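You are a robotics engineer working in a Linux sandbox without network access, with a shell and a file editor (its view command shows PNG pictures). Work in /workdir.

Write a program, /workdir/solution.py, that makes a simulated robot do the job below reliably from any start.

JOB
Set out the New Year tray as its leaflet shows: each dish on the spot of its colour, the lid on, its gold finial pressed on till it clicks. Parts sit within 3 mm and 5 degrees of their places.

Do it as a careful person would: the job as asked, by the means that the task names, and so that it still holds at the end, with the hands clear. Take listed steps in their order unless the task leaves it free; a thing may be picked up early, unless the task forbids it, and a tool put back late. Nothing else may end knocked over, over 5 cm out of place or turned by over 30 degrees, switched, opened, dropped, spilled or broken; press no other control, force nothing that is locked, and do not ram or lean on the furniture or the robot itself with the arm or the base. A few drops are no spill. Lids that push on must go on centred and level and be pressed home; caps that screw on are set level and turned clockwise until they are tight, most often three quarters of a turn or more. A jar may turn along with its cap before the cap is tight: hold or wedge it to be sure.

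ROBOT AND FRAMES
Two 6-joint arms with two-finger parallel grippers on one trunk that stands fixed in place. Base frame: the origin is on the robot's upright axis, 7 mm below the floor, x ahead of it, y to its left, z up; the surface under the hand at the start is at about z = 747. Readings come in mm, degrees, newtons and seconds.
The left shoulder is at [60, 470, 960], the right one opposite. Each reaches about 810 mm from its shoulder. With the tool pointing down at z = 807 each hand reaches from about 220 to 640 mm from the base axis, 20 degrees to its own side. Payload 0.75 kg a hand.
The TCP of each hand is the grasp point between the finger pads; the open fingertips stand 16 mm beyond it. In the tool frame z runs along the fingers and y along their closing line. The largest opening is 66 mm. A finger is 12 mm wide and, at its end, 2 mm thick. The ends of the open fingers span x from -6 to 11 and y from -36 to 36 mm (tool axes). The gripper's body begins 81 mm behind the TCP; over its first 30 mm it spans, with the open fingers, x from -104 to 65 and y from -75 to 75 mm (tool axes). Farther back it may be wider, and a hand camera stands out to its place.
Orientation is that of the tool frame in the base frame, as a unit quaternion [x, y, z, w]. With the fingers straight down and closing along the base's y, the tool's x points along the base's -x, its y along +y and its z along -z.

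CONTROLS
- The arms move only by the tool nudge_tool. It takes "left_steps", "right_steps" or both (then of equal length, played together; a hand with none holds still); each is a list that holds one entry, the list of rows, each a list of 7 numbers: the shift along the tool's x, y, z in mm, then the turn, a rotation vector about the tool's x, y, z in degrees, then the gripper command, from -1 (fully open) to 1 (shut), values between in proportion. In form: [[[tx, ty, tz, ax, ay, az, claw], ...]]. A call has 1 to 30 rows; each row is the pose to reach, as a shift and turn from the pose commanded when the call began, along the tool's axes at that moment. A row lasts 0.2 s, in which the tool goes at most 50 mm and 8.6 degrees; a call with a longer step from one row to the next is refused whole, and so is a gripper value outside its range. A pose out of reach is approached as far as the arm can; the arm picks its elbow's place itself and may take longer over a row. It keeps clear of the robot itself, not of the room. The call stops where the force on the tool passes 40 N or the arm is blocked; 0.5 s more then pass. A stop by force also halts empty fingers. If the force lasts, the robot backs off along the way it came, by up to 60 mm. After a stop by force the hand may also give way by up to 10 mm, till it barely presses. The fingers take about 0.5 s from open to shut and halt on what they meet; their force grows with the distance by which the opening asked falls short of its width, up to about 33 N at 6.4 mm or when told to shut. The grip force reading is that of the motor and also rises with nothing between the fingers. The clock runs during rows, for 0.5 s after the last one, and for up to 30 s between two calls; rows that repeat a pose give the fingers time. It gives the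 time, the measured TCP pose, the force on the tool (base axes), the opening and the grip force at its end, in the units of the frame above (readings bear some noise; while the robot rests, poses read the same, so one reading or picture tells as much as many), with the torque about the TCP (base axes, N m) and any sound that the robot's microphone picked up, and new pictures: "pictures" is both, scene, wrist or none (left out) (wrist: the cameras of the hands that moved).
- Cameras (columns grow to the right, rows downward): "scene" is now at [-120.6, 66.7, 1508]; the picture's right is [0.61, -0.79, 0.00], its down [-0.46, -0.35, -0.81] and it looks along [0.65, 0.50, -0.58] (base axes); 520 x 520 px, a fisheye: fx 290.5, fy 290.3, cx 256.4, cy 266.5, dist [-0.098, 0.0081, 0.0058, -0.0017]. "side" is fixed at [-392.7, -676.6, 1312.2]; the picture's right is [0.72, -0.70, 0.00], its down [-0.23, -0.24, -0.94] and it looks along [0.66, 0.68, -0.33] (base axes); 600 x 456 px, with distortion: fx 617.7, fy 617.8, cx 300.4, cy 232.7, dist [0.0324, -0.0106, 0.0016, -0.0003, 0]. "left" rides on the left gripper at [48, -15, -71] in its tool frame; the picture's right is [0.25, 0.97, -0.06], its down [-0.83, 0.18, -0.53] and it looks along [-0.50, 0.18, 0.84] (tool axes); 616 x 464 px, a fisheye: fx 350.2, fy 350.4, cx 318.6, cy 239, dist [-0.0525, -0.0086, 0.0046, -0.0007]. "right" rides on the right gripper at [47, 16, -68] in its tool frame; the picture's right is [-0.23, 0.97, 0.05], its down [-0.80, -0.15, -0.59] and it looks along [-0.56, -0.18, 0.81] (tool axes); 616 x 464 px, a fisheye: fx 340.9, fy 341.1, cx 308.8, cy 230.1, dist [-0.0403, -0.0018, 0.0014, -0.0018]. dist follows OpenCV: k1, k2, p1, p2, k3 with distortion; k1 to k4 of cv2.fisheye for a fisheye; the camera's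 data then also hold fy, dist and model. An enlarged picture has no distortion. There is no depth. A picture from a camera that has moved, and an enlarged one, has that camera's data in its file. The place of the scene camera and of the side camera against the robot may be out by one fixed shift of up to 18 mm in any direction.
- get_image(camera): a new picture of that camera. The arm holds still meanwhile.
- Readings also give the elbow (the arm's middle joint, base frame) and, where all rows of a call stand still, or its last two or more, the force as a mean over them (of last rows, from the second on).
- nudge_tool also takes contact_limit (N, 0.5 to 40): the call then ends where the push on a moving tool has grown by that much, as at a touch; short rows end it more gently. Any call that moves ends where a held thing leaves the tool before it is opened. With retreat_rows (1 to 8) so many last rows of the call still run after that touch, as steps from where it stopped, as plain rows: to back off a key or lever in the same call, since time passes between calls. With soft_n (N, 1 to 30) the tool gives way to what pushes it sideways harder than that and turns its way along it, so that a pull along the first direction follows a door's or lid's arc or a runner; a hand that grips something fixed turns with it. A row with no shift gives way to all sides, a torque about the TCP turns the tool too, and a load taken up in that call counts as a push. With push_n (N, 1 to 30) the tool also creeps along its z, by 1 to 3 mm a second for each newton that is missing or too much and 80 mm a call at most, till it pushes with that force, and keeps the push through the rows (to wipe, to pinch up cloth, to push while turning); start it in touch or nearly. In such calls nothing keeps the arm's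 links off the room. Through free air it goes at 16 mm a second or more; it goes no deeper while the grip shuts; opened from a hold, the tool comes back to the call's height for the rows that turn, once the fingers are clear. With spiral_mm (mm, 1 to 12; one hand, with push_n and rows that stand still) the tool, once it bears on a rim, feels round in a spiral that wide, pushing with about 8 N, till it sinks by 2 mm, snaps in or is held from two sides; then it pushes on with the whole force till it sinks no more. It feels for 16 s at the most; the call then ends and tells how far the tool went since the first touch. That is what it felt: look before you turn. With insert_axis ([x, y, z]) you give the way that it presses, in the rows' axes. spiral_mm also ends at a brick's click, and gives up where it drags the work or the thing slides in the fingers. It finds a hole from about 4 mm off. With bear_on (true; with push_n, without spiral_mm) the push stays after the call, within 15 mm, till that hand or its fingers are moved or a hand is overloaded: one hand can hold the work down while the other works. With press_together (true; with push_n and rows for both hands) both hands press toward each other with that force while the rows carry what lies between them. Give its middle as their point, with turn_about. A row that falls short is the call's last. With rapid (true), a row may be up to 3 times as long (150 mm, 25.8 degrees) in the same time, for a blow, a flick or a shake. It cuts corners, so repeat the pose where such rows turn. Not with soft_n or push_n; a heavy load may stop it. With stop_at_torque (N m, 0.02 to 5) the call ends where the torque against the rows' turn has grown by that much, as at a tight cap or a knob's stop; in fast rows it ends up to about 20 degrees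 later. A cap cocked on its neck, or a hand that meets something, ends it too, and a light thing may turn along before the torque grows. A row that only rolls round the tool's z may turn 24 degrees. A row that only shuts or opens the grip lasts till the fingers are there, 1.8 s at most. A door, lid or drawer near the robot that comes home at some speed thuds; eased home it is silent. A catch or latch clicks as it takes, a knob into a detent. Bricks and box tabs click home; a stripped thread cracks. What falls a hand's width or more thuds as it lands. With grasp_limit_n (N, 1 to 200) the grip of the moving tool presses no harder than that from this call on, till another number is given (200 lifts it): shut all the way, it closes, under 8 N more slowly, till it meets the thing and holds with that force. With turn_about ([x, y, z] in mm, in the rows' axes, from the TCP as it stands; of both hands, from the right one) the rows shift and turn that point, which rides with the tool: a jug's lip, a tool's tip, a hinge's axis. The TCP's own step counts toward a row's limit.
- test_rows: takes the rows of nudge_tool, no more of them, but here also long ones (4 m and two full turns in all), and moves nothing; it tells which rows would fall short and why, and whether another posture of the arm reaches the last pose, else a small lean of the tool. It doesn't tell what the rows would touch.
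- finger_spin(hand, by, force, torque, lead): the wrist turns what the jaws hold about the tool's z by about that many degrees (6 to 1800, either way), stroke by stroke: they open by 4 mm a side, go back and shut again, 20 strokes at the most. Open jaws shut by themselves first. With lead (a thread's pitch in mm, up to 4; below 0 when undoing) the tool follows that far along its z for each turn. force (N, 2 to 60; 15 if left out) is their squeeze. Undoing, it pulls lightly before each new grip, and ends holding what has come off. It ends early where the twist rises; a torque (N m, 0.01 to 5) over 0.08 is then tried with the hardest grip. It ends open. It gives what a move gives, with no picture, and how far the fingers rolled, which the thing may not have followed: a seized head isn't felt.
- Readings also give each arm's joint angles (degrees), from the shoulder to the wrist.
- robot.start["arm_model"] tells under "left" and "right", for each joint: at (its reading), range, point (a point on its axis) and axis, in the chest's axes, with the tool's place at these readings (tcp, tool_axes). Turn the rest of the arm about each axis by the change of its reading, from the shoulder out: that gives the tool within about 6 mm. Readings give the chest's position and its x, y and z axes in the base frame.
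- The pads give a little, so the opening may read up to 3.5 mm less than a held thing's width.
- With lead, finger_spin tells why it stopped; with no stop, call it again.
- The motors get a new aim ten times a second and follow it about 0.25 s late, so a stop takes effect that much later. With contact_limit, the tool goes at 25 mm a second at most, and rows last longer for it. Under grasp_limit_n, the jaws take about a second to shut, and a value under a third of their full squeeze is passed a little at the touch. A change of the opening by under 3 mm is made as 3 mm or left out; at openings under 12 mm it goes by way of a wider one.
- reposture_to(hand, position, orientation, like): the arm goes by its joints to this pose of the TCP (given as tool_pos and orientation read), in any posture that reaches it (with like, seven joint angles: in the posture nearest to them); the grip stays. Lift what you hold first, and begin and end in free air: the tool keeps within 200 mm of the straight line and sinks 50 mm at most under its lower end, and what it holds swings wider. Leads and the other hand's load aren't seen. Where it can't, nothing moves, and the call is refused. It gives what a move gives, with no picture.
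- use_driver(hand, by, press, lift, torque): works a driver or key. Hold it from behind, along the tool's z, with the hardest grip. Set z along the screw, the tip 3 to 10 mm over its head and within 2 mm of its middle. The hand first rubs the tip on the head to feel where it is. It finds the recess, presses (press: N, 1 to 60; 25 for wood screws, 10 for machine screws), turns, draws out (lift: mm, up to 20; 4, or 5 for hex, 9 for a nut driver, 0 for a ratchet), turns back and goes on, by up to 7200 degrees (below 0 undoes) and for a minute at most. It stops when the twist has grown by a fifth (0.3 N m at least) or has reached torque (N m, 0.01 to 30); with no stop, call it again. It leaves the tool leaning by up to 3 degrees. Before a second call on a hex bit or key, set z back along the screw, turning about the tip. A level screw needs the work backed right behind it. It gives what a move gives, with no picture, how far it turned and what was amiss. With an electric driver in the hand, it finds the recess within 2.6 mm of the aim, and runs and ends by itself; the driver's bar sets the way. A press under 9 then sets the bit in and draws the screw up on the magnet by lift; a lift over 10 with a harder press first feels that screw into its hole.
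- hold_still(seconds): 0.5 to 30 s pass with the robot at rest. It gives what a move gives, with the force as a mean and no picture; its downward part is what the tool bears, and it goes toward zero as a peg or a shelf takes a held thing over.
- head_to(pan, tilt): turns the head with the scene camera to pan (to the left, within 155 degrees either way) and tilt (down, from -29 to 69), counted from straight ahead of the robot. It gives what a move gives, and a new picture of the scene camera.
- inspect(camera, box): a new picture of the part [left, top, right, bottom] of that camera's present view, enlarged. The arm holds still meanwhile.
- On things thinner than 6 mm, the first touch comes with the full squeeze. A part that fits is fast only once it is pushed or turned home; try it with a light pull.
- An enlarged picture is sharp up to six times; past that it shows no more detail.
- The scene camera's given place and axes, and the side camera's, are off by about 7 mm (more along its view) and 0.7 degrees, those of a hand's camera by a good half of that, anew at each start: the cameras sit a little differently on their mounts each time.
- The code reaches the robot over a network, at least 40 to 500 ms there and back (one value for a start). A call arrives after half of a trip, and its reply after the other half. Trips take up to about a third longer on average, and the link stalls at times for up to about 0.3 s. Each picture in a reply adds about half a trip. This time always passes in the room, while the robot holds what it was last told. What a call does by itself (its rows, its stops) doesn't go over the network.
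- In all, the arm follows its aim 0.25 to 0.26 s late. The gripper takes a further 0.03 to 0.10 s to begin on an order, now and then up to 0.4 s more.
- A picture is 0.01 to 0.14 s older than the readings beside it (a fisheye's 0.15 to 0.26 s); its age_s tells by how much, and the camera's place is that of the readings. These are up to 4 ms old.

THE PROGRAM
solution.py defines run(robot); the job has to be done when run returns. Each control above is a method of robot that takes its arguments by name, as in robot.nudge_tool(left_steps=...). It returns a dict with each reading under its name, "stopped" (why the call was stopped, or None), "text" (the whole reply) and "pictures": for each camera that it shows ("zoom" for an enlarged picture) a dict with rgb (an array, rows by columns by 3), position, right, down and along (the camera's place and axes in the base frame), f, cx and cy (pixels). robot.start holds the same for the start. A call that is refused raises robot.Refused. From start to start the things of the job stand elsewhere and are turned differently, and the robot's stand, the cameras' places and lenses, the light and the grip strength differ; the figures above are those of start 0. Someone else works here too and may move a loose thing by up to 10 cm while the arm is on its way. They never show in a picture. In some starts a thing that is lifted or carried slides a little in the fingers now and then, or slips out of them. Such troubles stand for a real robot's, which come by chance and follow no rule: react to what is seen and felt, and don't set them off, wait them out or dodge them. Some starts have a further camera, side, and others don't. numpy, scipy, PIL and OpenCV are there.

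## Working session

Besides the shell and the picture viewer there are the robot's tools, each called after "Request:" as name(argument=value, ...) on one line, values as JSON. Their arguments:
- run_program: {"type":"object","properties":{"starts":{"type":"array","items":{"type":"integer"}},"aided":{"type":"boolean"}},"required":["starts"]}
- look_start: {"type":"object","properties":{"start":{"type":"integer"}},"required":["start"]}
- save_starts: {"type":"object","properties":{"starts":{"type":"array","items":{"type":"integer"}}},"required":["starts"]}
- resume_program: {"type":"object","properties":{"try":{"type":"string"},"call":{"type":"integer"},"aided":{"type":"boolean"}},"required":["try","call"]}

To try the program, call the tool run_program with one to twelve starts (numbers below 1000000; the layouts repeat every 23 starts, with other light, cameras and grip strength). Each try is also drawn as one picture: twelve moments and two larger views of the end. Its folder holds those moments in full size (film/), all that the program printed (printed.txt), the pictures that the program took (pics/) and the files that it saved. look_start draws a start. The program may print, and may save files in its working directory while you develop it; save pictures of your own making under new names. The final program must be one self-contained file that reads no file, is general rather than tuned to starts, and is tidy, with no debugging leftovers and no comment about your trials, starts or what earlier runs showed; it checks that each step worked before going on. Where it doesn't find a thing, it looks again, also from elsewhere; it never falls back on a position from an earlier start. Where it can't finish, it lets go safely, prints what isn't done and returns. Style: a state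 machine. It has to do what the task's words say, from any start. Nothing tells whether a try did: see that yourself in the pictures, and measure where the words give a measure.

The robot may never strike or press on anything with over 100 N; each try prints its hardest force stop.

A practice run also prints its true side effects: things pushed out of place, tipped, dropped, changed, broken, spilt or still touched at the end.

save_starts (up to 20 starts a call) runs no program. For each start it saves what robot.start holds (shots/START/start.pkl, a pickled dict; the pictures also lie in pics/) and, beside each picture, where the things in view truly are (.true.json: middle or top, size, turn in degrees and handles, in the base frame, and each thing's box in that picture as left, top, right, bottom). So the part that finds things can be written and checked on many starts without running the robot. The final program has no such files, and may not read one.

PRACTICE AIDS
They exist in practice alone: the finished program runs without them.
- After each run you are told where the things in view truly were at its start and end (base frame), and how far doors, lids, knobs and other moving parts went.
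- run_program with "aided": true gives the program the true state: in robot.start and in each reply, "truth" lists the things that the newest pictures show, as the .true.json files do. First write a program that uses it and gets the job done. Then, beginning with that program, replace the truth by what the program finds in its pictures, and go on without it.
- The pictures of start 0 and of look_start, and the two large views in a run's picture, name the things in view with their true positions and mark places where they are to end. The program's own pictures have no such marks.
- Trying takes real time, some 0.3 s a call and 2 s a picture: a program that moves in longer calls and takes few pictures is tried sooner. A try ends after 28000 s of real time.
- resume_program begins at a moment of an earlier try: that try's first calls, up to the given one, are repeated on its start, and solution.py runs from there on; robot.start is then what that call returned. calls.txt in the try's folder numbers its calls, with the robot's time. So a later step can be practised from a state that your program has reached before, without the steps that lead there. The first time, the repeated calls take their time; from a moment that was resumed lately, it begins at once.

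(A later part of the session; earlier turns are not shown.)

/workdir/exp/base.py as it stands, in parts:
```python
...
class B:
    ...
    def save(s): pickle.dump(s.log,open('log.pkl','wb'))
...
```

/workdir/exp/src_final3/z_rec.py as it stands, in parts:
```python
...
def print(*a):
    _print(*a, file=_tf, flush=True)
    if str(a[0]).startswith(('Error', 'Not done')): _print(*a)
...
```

Request:
run_program(starts=[4002,4003,4004,4005,4006,4007,4008,4009,4010,4011,4012,4013])

```text
start 4002: the program ran to its end; ended at 620 s after 326 calls; force stops 0; side effects: festive cup is still touched; picture: runs/052_start4002/film.png
truly, at the start (base frame, mm): new year tray middle [467.0, 334.0, 771.0], turned -75.0 degrees; candy cup middle [489.0, 45.0, 777.0], turned -113.0 degrees; peanut roll dish middle [563.0, 41.0, 777.0], turned 85.0 degrees; roast peanut dish middle [383.0, -67.0, 777.0], turned 148.0 degrees; sesame ball dish middle [634.0, -42.0, 777.0], turned 157.0 degrees; green pea dish middle [487.0, -76.0, 777.0], turned -132.0 degrees; peanut roll dish middle [570.0, 169.0, 777.0], turned -151.0 degrees; roast peanut dish middle [369.0, 130.0, 777.0], turned 4.0 degrees; sesame ball dish middle [472.0, 140.0, 777.0], turned -40.0 degrees; green pea dish middle [386.0, 26.0, 777.0], turned -107.0 degrees; window lid middle [409.0, 628.0, 789.0], turned 156.0 degrees; lid finial middle [299.0, 355.0, 774.0], turned 112.0 degrees; new year tray board middle [451.0, 288.0, 753.0], turned -84.0 degrees; new year tray leaflet middle [742.0, 406.0, 880.0], turned -81.0 degrees
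truly, at the end (base frame, mm): new year tray middle [467.0, 334.0, 771.0], turned -75.0 degrees; candy cup middle [338.0, 468.0, 1140.0], turned -95.0 degrees; peanut roll dish middle [563.0, 41.0, 777.0], turned 85.0 degrees; roast peanut dish middle [383.0, -67.0, 777.0], turned 148.0 degrees; sesame ball dish middle [634.0, -42.0, 777.0], turned 157.0 degrees; green pea dish middle [487.0, -76.0, 777.0], turned -132.0 degrees; peanut roll dish middle [570.0, 169.0, 777.0], turned -151.0 degrees; roast peanut dish middle [369.0, 130.0, 777.0], turned 4.0 degrees; sesame ball dish middle [472.0, 140.0, 777.0], turned -40.0 degrees; green pea dish middle [386.0, 26.0, 777.0], turned -107.0 degrees; window lid middle [409.0, 628.0, 789.0], turned 156.0 degrees; lid finial middle [300.0, 355.0, 774.0], turned 112.0 degrees
Setback in release: the cup is not where it was put
Setback in approach: the cup is not where it was
Setback in release: the cup is not where it was put
Setback in take_bearings: the left hand's camera does not find the parts
Setback in take_bearings: the left hand's camera does not find the parts
Setback in approach: the cup has been moved
Setback in carry: the left arm stopped: stopped in row 5 (left hand): the held thing left the tool; the commanded pose is now the measured one
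Setback in carry: the left arm stopped: stopped in row 6 (left hand): the held thing left the tool; the commanded pose is now the measured one
Setback in release: the cup is not where it was put
Not done: cup, green dish, white dish, blue dish, yellow dish, lid, finial

start 4003: the program ran to its end; ended at 380 s after 181 calls; force stops 0; side effects: festive cup is still touched; picture: runs/052_start4003/film.png
truly, at the start (base frame, mm): new year tray middle [471.0, 164.0, 767.0], turned -80.0 degrees; candy cup middle [450.0, -99.0, 773.0], turned 152.0 degrees; peanut roll dish middle [342.0, -16.0, 773.0], turned 72.0 degrees; roast peanut dish middle [549.0, -117.0, 773.0], turned 134.0 degrees; sesame ball dish middle [415.0, -222.0, 773.0], turned 146.0 degrees; green pea dish middle [473.0, -24.0, 773.0], turned 31.0 degrees; peanut roll dish middle [562.0, -25.0, 773.0], turned 39.0 degrees; roast peanut dish middle [310.0, -221.0, 773.0], turned 2.0 degrees; sesame ball dish middle [563.0, -209.0, 773.0], turned -79.0 degrees; green pea dish middle [346.0, -96.0, 773.0], turned -4.0 degrees; window lid middle [478.0, 417.0, 785.0], turned -164.0 degrees; lid finial middle [307.0, 365.0, 771.0], turned -75.0 degrees; new year tray board middle [464.0, 151.0, 750.0], turned -92.0 degrees
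truly, at the end (base frame, mm): new year tray middle [471.0, 164.0, 767.0], turned -80.0 degrees; candy cup middle [338.0, 474.0, 1144.0], turned -171.0 degrees; peanut roll dish middle [342.0, -16.0, 773.0], turned 72.0 degrees; roast peanut dish middle [549.0, -117.0, 773.0], turned 134.0 degrees; sesame ball dish middle [415.0, -222.0, 773.0], turned 146.0 degrees; green pea dish middle [473.0, -24.0, 773.0], turned 31.0 degrees; peanut roll dish middle [562.0, -25.0, 773.0], turned 39.0 degrees; roast peanut dish middle [310.0, -221.0, 773.0], turned 2.0 degrees; sesame ball dish middle [563.0, -209.0, 773.0], turned -79.0 degrees; green pea dish middle [346.0, -95.0, 773.0], turned -4.0 degrees; window lid middle [478.0, 417.0, 785.0], turned -164.0 degrees; lid finial middle [307.0, 365.0, 771.0], turned -75.0 degrees
Setback in release: the cup is not where it was put
Setback in verify: the cup is not where it seemed to be
Setback in verify: the cup is not where it seemed to be
Setback in verify: the cup is not where it seemed to be
Setback in verify: the cup is not where it seemed to be
Setback in verify: the cup is not where it seemed to be
Setback in verify: the cup is not where it seemed to be
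Setback in verify: the cup is not where it seemed to be
Setback in approach: the cup is not where it was
Not done: cup, green dish, white dish, blue dish, yellow dish, lid, finial

start 4004: the program ran to its end; ended at 1090 s after 581 calls; force stops 0; side effects: none; picture: runs/052_start4004/film.png
truly, at the start (base frame, mm): new year tray middle [481.0, 162.0, 766.0], turned -106.0 degrees; candy cup middle [421.0, -116.0, 772.0], turned 129.0 degrees; peanut roll dish middle [293.0, 14.0, 772.0], turned 86.0 degrees; roast peanut dish middle [343.0, -196.0, 772.0], turned -148.0 degrees; sesame ball dish middle [436.0, -228.0, 772.0], turned 8.0 degrees; green pea dish middle [549.0, -122.0, 772.0], turned 175.0 degrees; peanut roll dish middle [530.0, -3.0, 772.0], turned 106.0 degrees; roast peanut dish middle [441.0, -25.0, 772.0], turned -1.0 degrees; sesame ball dish middle [595.0, -202.0, 772.0], turned 152.0 degrees; green pea dish middle [334.0, -115.0, 772.0], turned -48.0 degrees; window lid middle [428.0, 458.0, 784.0], turned 63.0 degrees; lid finial middle [284.0, 317.0, 769.0], turned -124.0 degrees; new year tray board middle [449.0, 150.0, 748.0], turned -92.0 degrees
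truly, at the end (base frame, mm): new year tray middle [480.0, 164.0, 766.0], turned -106.0 degrees; candy cup middle [479.0, 165.0, 780.0], turned 171.0 degrees; peanut roll dish middle [497.0, 230.0, 780.0], turned 74.0 degrees; roast peanut dish middle [513.0, 105.0, 780.0], turned -60.0 degrees; sesame ball dish middle [414.0, 182.0, 780.0], turned 164.0 degrees; green pea dish middle [539.0, 197.0, 780.0], turned 29.0 degrees; peanut roll dish middle [462.0, 98.0, 780.0], turned -106.0 degrees; roast peanut dish middle [448.0, 223.0, 780.0], turned 119.0 degrees; sesame ball dish middle [545.0, 145.0, 780.0], turned -15.0 degrees; green pea dish middle [421.0, 131.0, 780.0], turned -150.0 degrees; window lid middle [481.0, 164.0, 792.0], turned 27.0 degrees; lid finial middle [481.0, 164.0, 823.0], turned -170.0 degrees
Setback in carry: the left arm stopped: stopped in row 12 (left hand): the held thing left the tool; the commanded pose is now the measured one
Done: the dishes are on their spots, the lid is on and the finial has clicked.

start 4005: the program ran to its end; ended at 782 s after 395 calls; force stops 0; side effects: none; picture: runs/052_start4005/film.png
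truly, at the start (base frame, mm): new year tray middle [447.0, 362.0, 756.0], turned -84.0 degrees; candy cup middle [423.0, 116.0, 762.0], turned 12.0 degrees; peanut roll dish middle [546.0, 171.0, 762.0], turned 150.0 degrees; roast peanut dish middle [296.0, -22.0, 762.0], turned -79.0 degrees; sesame ball dish middle [541.0, 81.0, 762.0], turned 111.0 degrees; green pea dish middle [559.0, -19.0, 762.0], turned 15.0 degrees; peanut roll dish middle [260.0, 336.0, 762.0], turned -16.0 degrees; roast peanut dish middle [311.0, 99.0, 762.0], turned 69.0 degrees; sesame ball dish middle [280.0, 231.0, 762.0], turned -23.0 degrees; green pea dish middle [453.0, 3.0, 762.0], turned 76.0 degrees; window lid middle [365.0, 686.0, 773.0], turned -61.0 degrees; lid finial middle [244.0, 445.0, 759.0], turned -94.0 degrees; new year tray board middle [418.0, 333.0, 739.0], turned -85.0 degrees; new year tray leaflet middle [726.0, 425.0, 866.0], turned -75.0 degrees
truly, at the end (base frame, mm): new year tray middle [446.0, 362.0, 756.0], turned -83.0 degrees; candy cup middle [446.0, 363.0, 769.0], turned 38.0 degrees; peanut roll dish middle [454.0, 298.0, 769.0], turned -83.0 degrees; roast peanut dish middle [497.0, 322.0, 769.0], turned -38.0 degrees; sesame ball dish middle [383.0, 355.0, 769.0], turned -173.0 degrees; green pea dish middle [485.0, 414.0, 769.0], turned 52.0 degrees; peanut roll dish middle [437.0, 427.0, 769.0], turned 97.0 degrees; roast peanut dish middle [395.0, 402.0, 769.0], turned 142.0 degrees; sesame ball dish middle [509.0, 370.0, 769.0], turned 7.0 degrees; green pea dish middle [407.0, 311.0, 769.0], turned -128.0 degrees; window lid middle [447.0, 362.0, 781.0], turned -109.0 degrees; lid finial middle [447.0, 362.0, 810.0], turned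 -92.0 degrees
Done: the dishes are on their spots, the lid is on and the finial has clicked.

start 4006: the program ran to its end; ended at 826 s after 381 calls; force stops 0; side effects: festive cup is still touched; picture: runs/052_start4006/film.png
truly, at the start (base frame, mm): new year tray middle [510.0, 216.0, 765.0], turned -82.0 degrees; candy cup middle [485.0, -68.0, 771.0], turned -168.0 degrees; peanut roll dish middle [571.0, 30.0, 771.0], turned -155.0 degrees; roast peanut dish middle [427.0, -164.0, 771.0], turned 125.0 degrees; sesame ball dish middle [332.0, -131.0, 771.0], turned 165.0 degrees; green pea dish middle [589.0, -67.0, 771.0], turned -105.0 degrees; peanut roll dish middle [382.0, 37.0, 771.0], turned 29.0 degrees; roast peanut dish middle [601.0, -166.0, 771.0], turned -34.0 degrees; sesame ball dish middle [373.0, -57.0, 771.0], turned -44.0 degrees; green pea dish middle [465.0, 62.0, 771.0], turned -58.0 degrees; window lid middle [509.0, 485.0, 783.0], turned 169.0 degrees; lid finial middle [354.0, 346.0, 769.0], turned 179.0 degrees; new year tray board middle [479.0, 204.0, 748.0], turned -90.0 degrees
truly, at the end (base frame, mm): new year tray middle [510.0, 216.0, 765.0], turned -82.0 degrees; candy cup middle [338.0, 472.0, 1138.0], turned 24.0 degrees; peanut roll dish middle [571.0, 30.0, 771.0], turned -155.0 degrees; roast peanut dish middle [427.0, -164.0, 771.0], turned 125.0 degrees; sesame ball dish middle [332.0, -131.0, 771.0], turned 165.0 degrees; green pea dish middle [589.0, -67.0, 771.0], turned -105.0 degrees; peanut roll dish middle [382.0, 37.0, 771.0], turned 29.0 degrees; roast peanut dish middle [601.0, -166.0, 771.0], turned -34.0 degrees; sesame ball dish middle [373.0, -57.0, 771.0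], turned -44.0 degrees; green pea dish middle [465.0, 62.0, 771.0], turned -58.0 degrees; window lid middle [509.0, 485.0, 783.0], turned 169.0 degrees; lid finial middle [354.0, 346.0, 769.0], turned 179.0 degrees
Setback in release: the cup is not where it was put
Setback in choose: the cup is not to be seen
Setback in choose: the cup is not to be seen
Setback in choose: the cup is not to be seen
Setback in choose: the cup is not to be seen
Setback in choose: the cup is not to be seen
Setback in choose: the cup is not to be seen
Setback in choose: the cup is not to be seen
Setback in choose: the cup is not to be seen
Not done: cup, green dish, white dish, blue dish, yellow dish, lid, finial

start 4007: the program ran to its end; ended at 642 s after 412 calls; force stops 0; side effects: none; picture: runs/052_start4007/film.png
truly, at the start (base frame, mm): new year tray middle [477.0, 299.0, 765.0], turned -10.0 degrees; candy cup middle [450.0, 29.0, 771.0], turned -54.0 degrees; peanut roll dish middle [353.0, 159.0, 771.0], turned 42.0 degrees; roast peanut dish middle [549.0, 54.0, 771.0], turned 92.0 degrees; sesame ball dish middle [361.0, 30.0, 771.0], turned 38.0 degrees; green pea dish middle [323.0, -76.0, 771.0], turned -150.0 degrees; peanut roll dish middle [483.0, -73.0, 771.0], turned -13.0 degrees; roast peanut dish middle [596.0, -63.0, 771.0], turned -18.0 degrees; sesame ball dish middle [565.0, 154.0, 771.0], turned 71.0 degrees; green pea dish middle [444.0, 119.0, 771.0], turned -19.0 degrees; window lid middle [527.0, 529.0, 782.0], turned -96.0 degrees; lid finial middle [345.0, 538.0, 768.0], turned -37.0 degrees; new year tray board middle [469.0, 291.0, 748.0], turned -94.0 degrees; new year tray leaflet middle [760.0, 259.0, 875.0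], turned -94.0 degrees
truly, at the end (base frame, mm): new year tray middle [475.0, 299.0, 765.0], turned -10.0 degrees; candy cup middle [475.0, 300.0, 779.0], turned -65.0 degrees; peanut roll dish middle [539.0, 288.0, 779.0], turned -10.0 degrees; roast peanut dish middle [529.0, 336.0, 779.0], turned 35.0 degrees; sesame ball dish middle [487.0, 364.0, 779.0], turned 80.0 degrees; green pea dish middle [438.0, 353.0, 779.0], turned 125.0 degrees; peanut roll dish middle [411.0, 311.0, 779.0], turned 170.0 degrees; roast peanut dish middle [422.0, 262.0, 779.0], turned -145.0 degrees; sesame ball dish middle [465.0, 235.0, 779.0], turned -100.0 degrees; green pea dish middle [513.0, 246.0, 779.0], turned -55.0 degrees; window lid middle [475.0, 300.0, 790.0], turned -131.0 degrees; lid finial middle [475.0, 300.0, 820.0], turned -66.0 degrees
Setback in approach: the cup has been moved
Done: the dishes are on their spots, the lid is on and the finial has clicked.

start 4008: the program ran to its end; ended at 959 s after 514 calls; force stops 0; side effects: none; picture: runs/052_start4008/film.png
truly, at the start (base frame, mm): new year tray middle [548.0, 189.0, 759.0], turned -96.0 degrees; candy cup middle [534.0, -36.0, 765.0], turned -137.0 degrees; peanut roll dish middle [404.0, 44.0, 765.0], turned 149.0 degrees; roast peanut dish middle [590.0, -105.0, 765.0], turned 23.0 degrees; sesame ball dish middle [606.0, 14.0, 765.0], turned 172.0 degrees; green pea dish middle [362.0, 122.0, 765.0], turned -46.0 degrees; peanut roll dish middle [654.0, -180.0, 765.0], turned -142.0 degrees; roast peanut dish middle [506.0, -175.0, 765.0], turned -68.0 degrees; sesame ball dish middle [382.0, -77.0, 765.0], turned 29.0 degrees; green pea dish middle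 [359.0, -163.0, 765.0], turned 56.0 degrees; window lid middle [571.0, 440.0, 777.0], turned -83.0 degrees; lid finial middle [410.0, 440.0, 763.0], turned 174.0 degrees; new year tray board middle [530.0, 166.0, 742.0], turned -97.0 degrees
truly, at the end (base frame, mm): new year tray middle [550.0, 187.0, 759.0], turned -96.0 degrees; candy cup middle [550.0, 187.0, 773.0], turned -63.0 degrees; peanut roll dish middle [556.0, 255.0, 773.0], turned 84.0 degrees; roast peanut dish middle [592.0, 136.0, 773.0], turned -51.0 degrees; sesame ball dish middle [616.0, 181.0, 773.0], turned -5.0 degrees; green pea dish middle [498.0, 145.0, 773.0], turned -140.0 degrees; peanut roll dish middle [544.0, 121.0, 773.0], turned -96.0 degrees; roast peanut dish middle [507.0, 240.0, 773.0], turned 129.0 degrees; sesame ball dish middle [484.0, 194.0, 773.0], turned 174.0 degrees; green pea dish middle [602.0, 231.0, 773.0], turned 40.0 degrees; window lid middle [551.0, 187.0, 785.0], turned -117.0 degrees; lid finial middle [551.0, 187.0, 816.0], turned 55.0 degrees
Done: the dishes are on their spots, the lid is on and the finial has clicked.

start 4009: the program ran to its end; ended at 492 s after 271 calls; force stops 0; side effects: none; picture: runs/052_start4009/film.png
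truly, at the start (base frame, mm): new year tray middle [485.0, 277.0, 771.0], turned -82.0 degrees; candy cup middle [440.0, -21.0, 777.0], turned -36.0 degrees; peanut roll dish middle [435.0, 83.0, 777.0], turned 85.0 degrees; roast peanut dish middle [331.0, -2.0, 777.0], turned -49.0 degrees; sesame ball dish middle [574.0, 94.0, 777.0], turned -54.0 degrees; green pea dish middle [465.0, -97.0, 777.0], turned 77.0 degrees; peanut roll dish middle [547.0, -119.0, 777.0], turned 12.0 degrees; roast peanut dish middle [345.0, -106.0, 777.0], turned 96.0 degrees; sesame ball dish middle [550.0, -32.0, 777.0], turned 125.0 degrees; green pea dish middle [299.0, 78.0, 777.0], turned 1.0 degrees; window lid middle [499.0, 516.0, 789.0], turned -111.0 degrees; lid finial middle [340.0, 342.0, 775.0], turned 175.0 degrees; new year tray board middle [463.0, 235.0, 754.0], turned -92.0 degrees; new year tray leaflet middle [762.0, 264.0, 880.0], turned -88.0 degrees
truly, at the end (base frame, mm): new year tray middle [486.0, 278.0, 771.0], turned -82.0 degrees; candy cup middle [472.0, 54.0, 792.0], turned 6.0 degrees; peanut roll dish middle [433.0, 86.0, 777.0], turned 84.0 degrees; roast peanut dish middle [331.0, -2.0, 777.0], turned -49.0 degrees; sesame ball dish middle [574.0, 94.0, 777.0], turned -54.0 degrees; green pea dish middle [465.0, -97.0, 777.0], turned 77.0 degrees; peanut roll dish middle [547.0, -119.0, 777.0], turned 12.0 degrees; roast peanut dish middle [345.0, -106.0, 777.0], turned 96.0 degrees; sesame ball dish middle [550.0, -32.0, 777.0], turned 125.0 degrees; green pea dish middle [299.0, 78.0, 777.0], turned 1.0 degrees; window lid middle [499.0, 516.0, 789.0], turned -111.0 degrees; lid finial middle [340.0, 342.0, 775.0], turned 175.0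 degrees
Setback in carry: the left arm stopped: stopped in row 7 (left hand): the held thing left the tool; the commanded pose is now the measured one
Setback in approach: the cup is not where it was
Setback in approach: the cup is not where it was
Setback in approach: the cup is not where it was
Setback in approach: the cup is not where it was
Setback in approach: the cup has been moved
Setback in approach: the cup is not where it was
Setback in approach: the cup has been moved
Setback in grasp: the fingers did not close on the cup
Not done: cup, green dish, white dish, blue dish, yellow dish, lid, finial

start 4010: the program ran to its end; ended at 822 s after 376 calls; force stops 0; side effects: festive cup is still touched; picture: runs/052_start4010/film.png
truly, at the start (base frame, mm): new year tray middle [525.0, 200.0, 755.0], turned -78.0 degrees; candy cup middle [502.0, -85.0, 761.0], turned 65.0 degrees; peanut roll dish middle [617.0, -108.0, 761.0], turned -154.0 degrees; roast peanut dish middle [488.0, 15.0, 761.0], turned -133.0 degrees; sesame ball dish middle [424.0, -181.0, 761.0], turned -109.0 degrees; green pea dish middle [515.0, -173.0, 761.0], turned -64.0 degrees; peanut roll dish middle [409.0, -67.0, 761.0], turned -134.0 degrees; roast peanut dish middle [692.0, -195.0, 758.0], turned -153.0 degrees; sesame ball dish middle [617.0, 1.0, 761.0], turned -141.0 degrees; green pea dish middle [372.0, 169.0, 761.0], turned -133.0 degrees; window lid middle [556.0, 493.0, 773.0], turned 162.0 degrees; lid finial middle [387.0, 399.0, 759.0], turned -69.0 degrees; new year tray board middle [523.0, 171.0, 738.0], turned -93.0 degrees
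truly, at the end (base frame, mm): new year tray middle [523.0, 202.0, 755.0], turned -77.0 degrees; candy cup middle [336.0, 471.0, 1135.0], turned -79.0 degrees; peanut roll dish middle [617.0, -108.0, 761.0], turned -154.0 degrees; roast peanut dish middle [488.0, 15.0, 761.0], turned -133.0 degrees; sesame ball dish middle [424.0, -181.0, 761.0], turned -109.0 degrees; green pea dish middle [515.0, -173.0, 761.0], turned -64.0 degrees; peanut roll dish middle [409.0, -67.0, 761.0], turned -134.0 degrees; roast peanut dish middle [692.0, -195.0, 758.0], turned -153.0 degrees; sesame ball dish middle [617.0, 1.0, 761.0], turned -141.0 degrees; green pea dish middle [372.0, 169.0, 761.0], turned -133.0 degrees; window lid middle [556.0, 493.0, 773.0], turned 162.0 degrees; lid finial middle [387.0, 399.0, 759.0], turned -69.0 degrees
Setback in carry: the right arm stopped: stopped in row 4 (right hand): the held thing left the tool; the commanded pose is now the measured one
Setback in release: the cup is not where it was put
Setback in choose: the cup is not to be seen
Setback in choose: the cup is not to be seen
Setback in choose: the cup is not to be seen
Setback in choose: the cup is not to be seen
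Setback in choose: the cup is not to be seen
Setback in choose: the cup is not to be seen
Setback in choose: the cup is not to be seen
Not done: cup, green dish, white dish, blue dish, yellow dish, lid, finial

start 4011: the program ran to its end; ended at 959 s after 592 calls; force stops 0; side effects: none; picture: runs/052_start4011/film.png
truly, at the start (base frame, mm): new year tray middle [532.0, 191.0, 770.0], turned -103.0 degrees; candy cup middle [498.0, -91.0, 776.0], turned -177.0 degrees; peanut roll dish middle [366.0, -167.0, 776.0], turned -67.0 degrees; roast peanut dish middle [599.0, -90.0, 776.0], turned 174.0 degrees; sesame ball dish middle [613.0, -194.0, 776.0], turned -57.0 degrees; green pea dish middle [592.0, 5.0, 776.0], turned 175.0 degrees; peanut roll dish middle [521.0, 25.0, 776.0], turned -132.0 degrees; roast peanut dish middle [414.0, -76.0, 776.0], turned 99.0 degrees; sesame ball dish middle [366.0, 38.0, 776.0], turned 61.0 degrees; green pea dish middle [494.0, -173.0, 776.0], turned -85.0 degrees; window lid middle [529.0, 478.0, 787.0], turned 180.0 degrees; lid finial middle [394.0, 215.0, 774.0], turned -62.0 degrees; new year tray board middle [519.0, 162.0, 754.0], turned -90.0 degrees
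truly, at the end (base frame, mm): new year tray middle [530.0, 193.0, 770.0], turned -103.0 degrees; candy cup middle [530.0, 193.0, 784.0], turned -143.0 degrees; peanut roll dish middle [545.0, 255.0, 784.0], turned 77.0 degrees; roast peanut dish middle [563.0, 138.0, 784.0], turned -58.0 degrees; sesame ball dish middle [592.0, 179.0, 784.0], turned -13.0 degrees; green pea dish middle [585.0, 226.0, 784.0], turned 31.0 degrees; peanut roll dish middle [515.0, 131.0, 784.0], turned -103.0 degrees; roast peanut dish middle [497.0, 247.0, 784.0], turned 121.0 degrees; sesame ball dish middle [468.0, 207.0, 784.0], turned 167.0 degrees; green pea dish middle [475.0, 160.0, 784.0], turned -149.0 degrees; window lid middle [530.0, 193.0, 795.0], turned 146.0 degrees; lid finial middle [530.0, 193.0, 824.0], turned -68.0 degrees
Done: the dishes are on their spots, the lid is on and the finial has clicked.

start 4012: the program ran to its end; ended at 993 s after 591 calls; force stops 0; side effects: none; picture: runs/052_start4012/film.png
truly, at the start (base frame, mm): new year tray middle [562.0, 196.0, 767.0], turned -83.0 degrees; candy cup middle [571.0, -67.0, 773.0], turned 151.0 degrees; peanut roll dish middle [375.0, 157.0, 773.0], turned -161.0 degrees; roast peanut dish middle [508.0, -149.0, 773.0], turned 109.0 degrees; sesame ball dish middle [409.0, 20.0, 773.0], turned 115.0 degrees; green pea dish middle [413.0, -93.0, 773.0], turned -68.0 degrees; peanut roll dish middle [377.0, -167.0, 773.0], turned -47.0 degrees; roast peanut dish middle [677.0, -198.0, 773.0], turned -114.0 degrees; sesame ball dish middle [621.0, 13.0, 773.0], turned -24.0 degrees; green pea dish middle [526.0, 12.0, 773.0], turned 173.0 degrees; window lid middle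 [580.0, 450.0, 785.0], turned 25.0 degrees; lid finial middle [427.0, 409.0, 771.0], turned -163.0 degrees; new year tray board middle [531.0, 176.0, 750.0], turned -92.0 degrees
truly, at the end (base frame, mm): new year tray middle [562.0, 197.0, 767.0], turned -83.0 degrees; candy cup middle [562.0, 197.0, 782.0], turned -151.0 degrees; peanut roll dish middle [553.0, 264.0, 782.0], turned 97.0 degrees; roast peanut dish middle [508.0, 239.0, 782.0], turned 142.0 degrees; sesame ball dish middle [495.0, 188.0, 782.0], turned -173.0 degrees; green pea dish middle [520.0, 143.0, 782.0], turned -128.0 degrees; peanut roll dish middle [571.0, 129.0, 782.0], turned -83.0 degrees; roast peanut dish middle [614.0, 155.0, 782.0], turned -38.0 degrees; sesame ball dish middle [629.0, 204.0, 782.0], turned 7.0 degrees; green pea dish middle [604.0, 250.0, 782.0], turned 52.0 degrees; window lid middle [563.0, 197.0, 793.0], turned 4.0 degrees; lid finial middle [563.0, 197.0, 825.0], turned -85.0 degrees
Setback in approach: the white dish has been moved
Done: the dishes are on their spots, the lid is on and the finial has clicked.

start 4013: the program ran to its end; ended at 269 s after 159 calls; force stops 0; side effects: festive cup is still touched; picture: runs/052_start4013/film.png
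truly, at the start (base frame, mm): new year tray middle [467.0, 202.0, 768.0], turned -73.0 degrees; candy cup middle [432.0, -43.0, 774.0], turned 17.0 degrees; peanut roll dish middle [568.0, 21.0, 774.0], turned 115.0 degrees; roast peanut dish middle [537.0, -98.0, 774.0], turned -136.0 degrees; sesame ball dish middle [443.0, -188.0, 774.0], turned 128.0 degrees; green pea dish middle [333.0, 9.0, 774.0], turned -82.0 degrees; peanut roll dish middle [370.0, -208.0, 774.0], turned 3.0 degrees; roast peanut dish middle [577.0, -207.0, 774.0], turned 126.0 degrees; sesame ball dish middle [291.0, 95.0, 774.0], turned 155.0 degrees; green pea dish middle [332.0, -79.0, 774.0], turned -67.0 degrees; window lid middle [454.0, 496.0, 786.0], turned -120.0 degrees; lid finial middle [294.0, 319.0, 772.0], turned 96.0 degrees; new year tray board middle [448.0, 166.0, 751.0], turned -89.0 degrees; new year tray leaflet middle [734.0, 171.0, 878.0], turned -93.0 degrees
truly, at the end (base frame, mm): new year tray middle [467.0, 202.0, 768.0], turned -73.0 degrees; candy cup middle [339.0, 473.0, 1141.0], turned -162.0 degrees; peanut roll dish middle [568.0, 21.0, 774.0], turned 115.0 degrees; roast peanut dish middle [537.0, -98.0, 774.0], turned -136.0 degrees; sesame ball dish middle [443.0, -188.0, 774.0], turned 128.0 degrees; green pea dish middle [333.0, 9.0, 774.0], turned -82.0 degrees; peanut roll dish middle [370.0, -208.0, 774.0], turned 3.0 degrees; roast peanut dish middle [577.0, -207.0, 774.0], turned 126.0 degrees; sesame ball dish middle [291.0, 95.0, 774.0], turned 155.0 degrees; green pea dish middle [332.0, -79.0, 774.0], turned -67.0 degrees; window lid middle [454.0, 496.0, 786.0], turned -120.0 degrees; lid finial middle [294.0, 319.0, 772.0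], turned 96.0 degrees
Setback in release: the cup is not where it was put
Setback in verify: the cup is not where it seemed to be
Setback in verify: the cup is not where it seemed to be
Setback in verify: the cup is not where it seemed to be
Setback in verify: the cup is not where it seemed to be
Setback in verify: the cup is not where it seemed to be
Setback in verify: the cup is not where it seemed to be
Setback in verify: the cup is not where it seemed to be
Setback in verify: the cup is not where it seemed to be
Not done: cup, green dish, white dish, blue dish, yellow dish, lid, finial
```

View /workdir/runs/052_start4013/film.png

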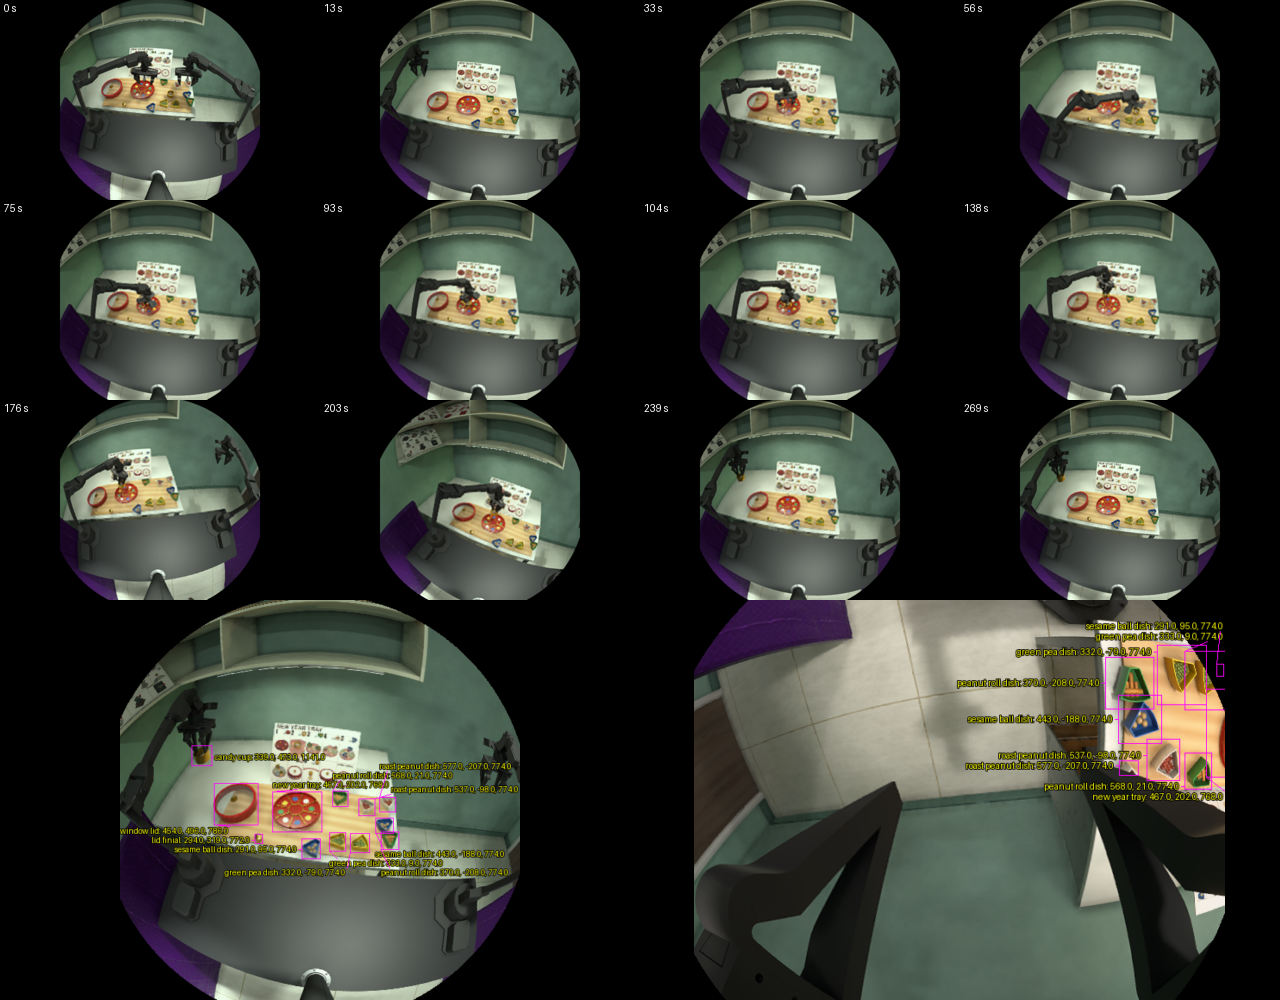

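View /workdir/runs/052_start4009/film.png

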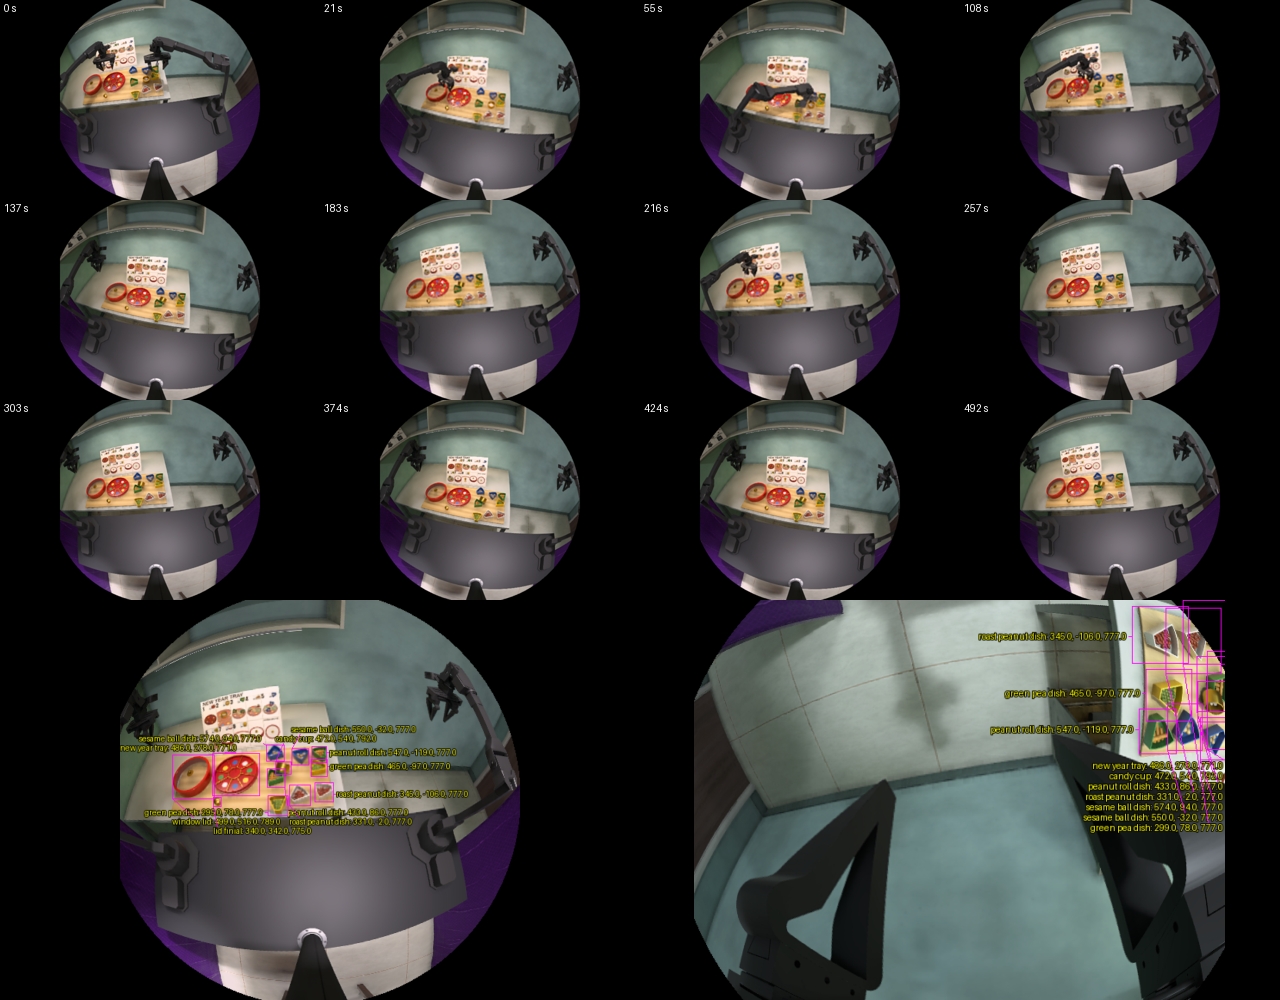

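```bash
cd /workdir && ls runs/052_start4013 runs/052_start4013/pics | head -80; sed -n 1,110p runs/052_start4013/calls.txt | cut -c1-200
```

```text
runs/052_start4013:
calls.txt
film
film.png
pics
printed.txt
solution.py

runs/052_start4013/pics:
000_left.json
000_left.png
000_right.json
000_right.png
000_scene.json
000_scene.png
000_side.json
000_side.png
009_scene.json
009_scene.png
010_zoom.json
010_zoom.png
011_zoom.json
011_zoom.png
012_zoom.json
012_zoom.png
013_zoom.json
013_zoom.png
014_zoom.json
014_zoom.png
015_zoom.json
015_zoom.png
018_left.json
018_left.png
020_left.json
020_left.png
023_left.json
023_left.png
026_left.json
026_left.png
028_zoom.json
028_zoom.png
034_left.json
034_left.png
037_left.json
037_left.png
042_left.json
042_left.png
046_left.json
046_left.png
051_left.json
051_left.png
053_left.json
053_left.png
062_left.json
062_left.png
066_left.json
066_left.png
079_left.json
079_left.png
082_zoom.json
082_zoom.png
083_zoom.json
083_zoom.png
084_zoom.json
084_zoom.png
085_zoom.json
085_zoom.png
086_zoom.json
086_zoom.png
087_zoom.json
087_zoom.png
090_left.json
090_left.png
092_zoom.json
092_zoom.png
093_zoom.json
093_zoom.png
094_zoom.json
094_zoom.png
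095_zoom.json
1 1.6 s nudge_tool
2 2.4 s reposture_to
3 6.0 s nudge_tool
4 7.3 s nudge_tool
5 8.1 s reposture_to
6 11.7 s nudge_tool
7 12.9 s head_to
8 13.1 s inspect
9 13.3 s inspect
10 13.5 s inspect
11 13.7 s inspect
12 13.8 s inspect
13 14.0 s inspect
14 21.1 s nudge_tool
15 21.2 s get_image
16 23.8 s nudge_tool
17 23.9 s get_image
18 27.4 s nudge_tool
19 27.5 s get_image
20 33.1 s nudge_tool
21 33.3 s get_image
22 38.1 s nudge_tool
23 38.2 s inspect
24 49.5 s nudge_tool
25 51.3 s nudge_tool
26 53.2 s nudge_tool
27 53.3 s get_image
28 56.0 s nudge_tool
29 56.1 s get_image
30 58.3 s nudge_tool
31 59.7 s nudge_tool
32 61.6 s nudge_tool
33 61.7 s get_image
34 64.0 s nudge_tool
35 67.5 s nudge_tool
36 67.6 s get_image
37 70.1 s nudge_tool
38 72.3 s nudge_tool
39 74.6 s nudge_tool
40 74.7 s get_image
41 77.0 s nudge_tool
42 77.2 s get_image
43 78.7 s nudge_tool
44 80.1 s nudge_tool
45 82.1 s nudge_tool
46 83.8 s nudge_tool
47 85.9 s nudge_tool
48 87.5 s nudge_tool
49 87.6 s get_image
50 90.3 s nudge_tool
51 92.6 s nudge_tool
52 92.7 s get_image
53 95.1 s nudge_tool
54 96.3 s nudge_tool
55 97.6 s nudge_tool
56 98.8 s nudge_tool
57 100.0 s nudge_tool
58 101.2 s nudge_tool
59 102.5 s nudge_tool
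60 103.7 s nudge_tool
61 105.7 s nudge_tool
62 107.4 s nudge_tool
63 107.5 s get_image
64 112.5 s nudge_tool
65 112.7 s inspect
66 112.8 s inspect
67 113.0 s inspect
68 113.2 s inspect
69 113.3 s inspect
70 113.5 s inspect
71 122.9 s nudge_tool
72 123.0 s get_image
73 127.5 s nudge_tool
74 127.5 s inspect
75 127.7 s inspect
76 127.9 s inspect
77 128.1 s inspect
78 128.2 s inspect
79 128.4 s inspect
80 137.9 s nudge_tool
81 138.0 s get_image
82 142.4 s nudge_tool
83 142.5 s inspect
84 142.7 s inspect
85 142.9 s inspect
86 143.1 s inspect
87 143.3 s inspect
88 143.4 s inspect
89 152.6 s head_to
90 152.8 s inspect
91 153.0 s inspect
92 153.2 s inspect
93 153.3 s inspect
94 153.5 s inspect
95 153.7 s inspect
96 163.7 s head_to
97 163.9 s inspect
98 164.1 s inspect
99 164.2 s inspect
100 164.4 s inspect
101 164.6 s inspect
102 164.8 s inspect
103 175.9 s nudge_tool
104 176.1 s get_image
105 180.8 s nudge_tool
106 182.1 s head_to
107 182.3 s inspect
108 182.4 s inspect
109 182.6 s inspect
110 182.8 s inspect
```

```bash
cd /workdir && python - <<'E'
from PIL import Image
import glob
fs=['runs/052_start4013/pics/%s_left.png'%k for k in('053','062','066','079')]
im=Image.new('RGB',(1232,928))
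for i,f in enumerate(fs):im.paste(Image.open(f).convert('RGB'),(616*(i%2),464*(i//2)))
im.save('exp/m1.png')
fs=sorted(glob.glob('runs/052_start4009/pics/*_left.png')+glob.glob('runs/052_start4009/pics/*_right.png'))
print([f.split('/')[-1] for f in fs])
fs=fs[8:]
n=len(fs);im=Image.new('RGB',(410*4,309*((n+3)//4)))
for i,f in enumerate(fs):im.paste(Image.open(f).convert('RGB').resize((410,309)),(410*(i%4),309*(i//4)))
im.save('exp/m2.png')
E
```

```text
['000_left.png', '000_right.png', '018_left.png', '020_left.png', '023_left.png', '026_left.png', '033_left.png', '036_left.png', '041_left.png', '072_left.png', '075_left.png', '078_left.png', '082_left.png', '107_left.png', '110_left.png', '136_left.png', '138_left.png', '142_left.png', '166_left.png', '170_left.png', '194_left.png', '198_left.png', '222_left.png', '224_left.png', '228_left.png', '252_left.png', '256_left.png', '280_left.png', '282_left.png', '285_left.png', '288_left.png', '290_left.png']
```

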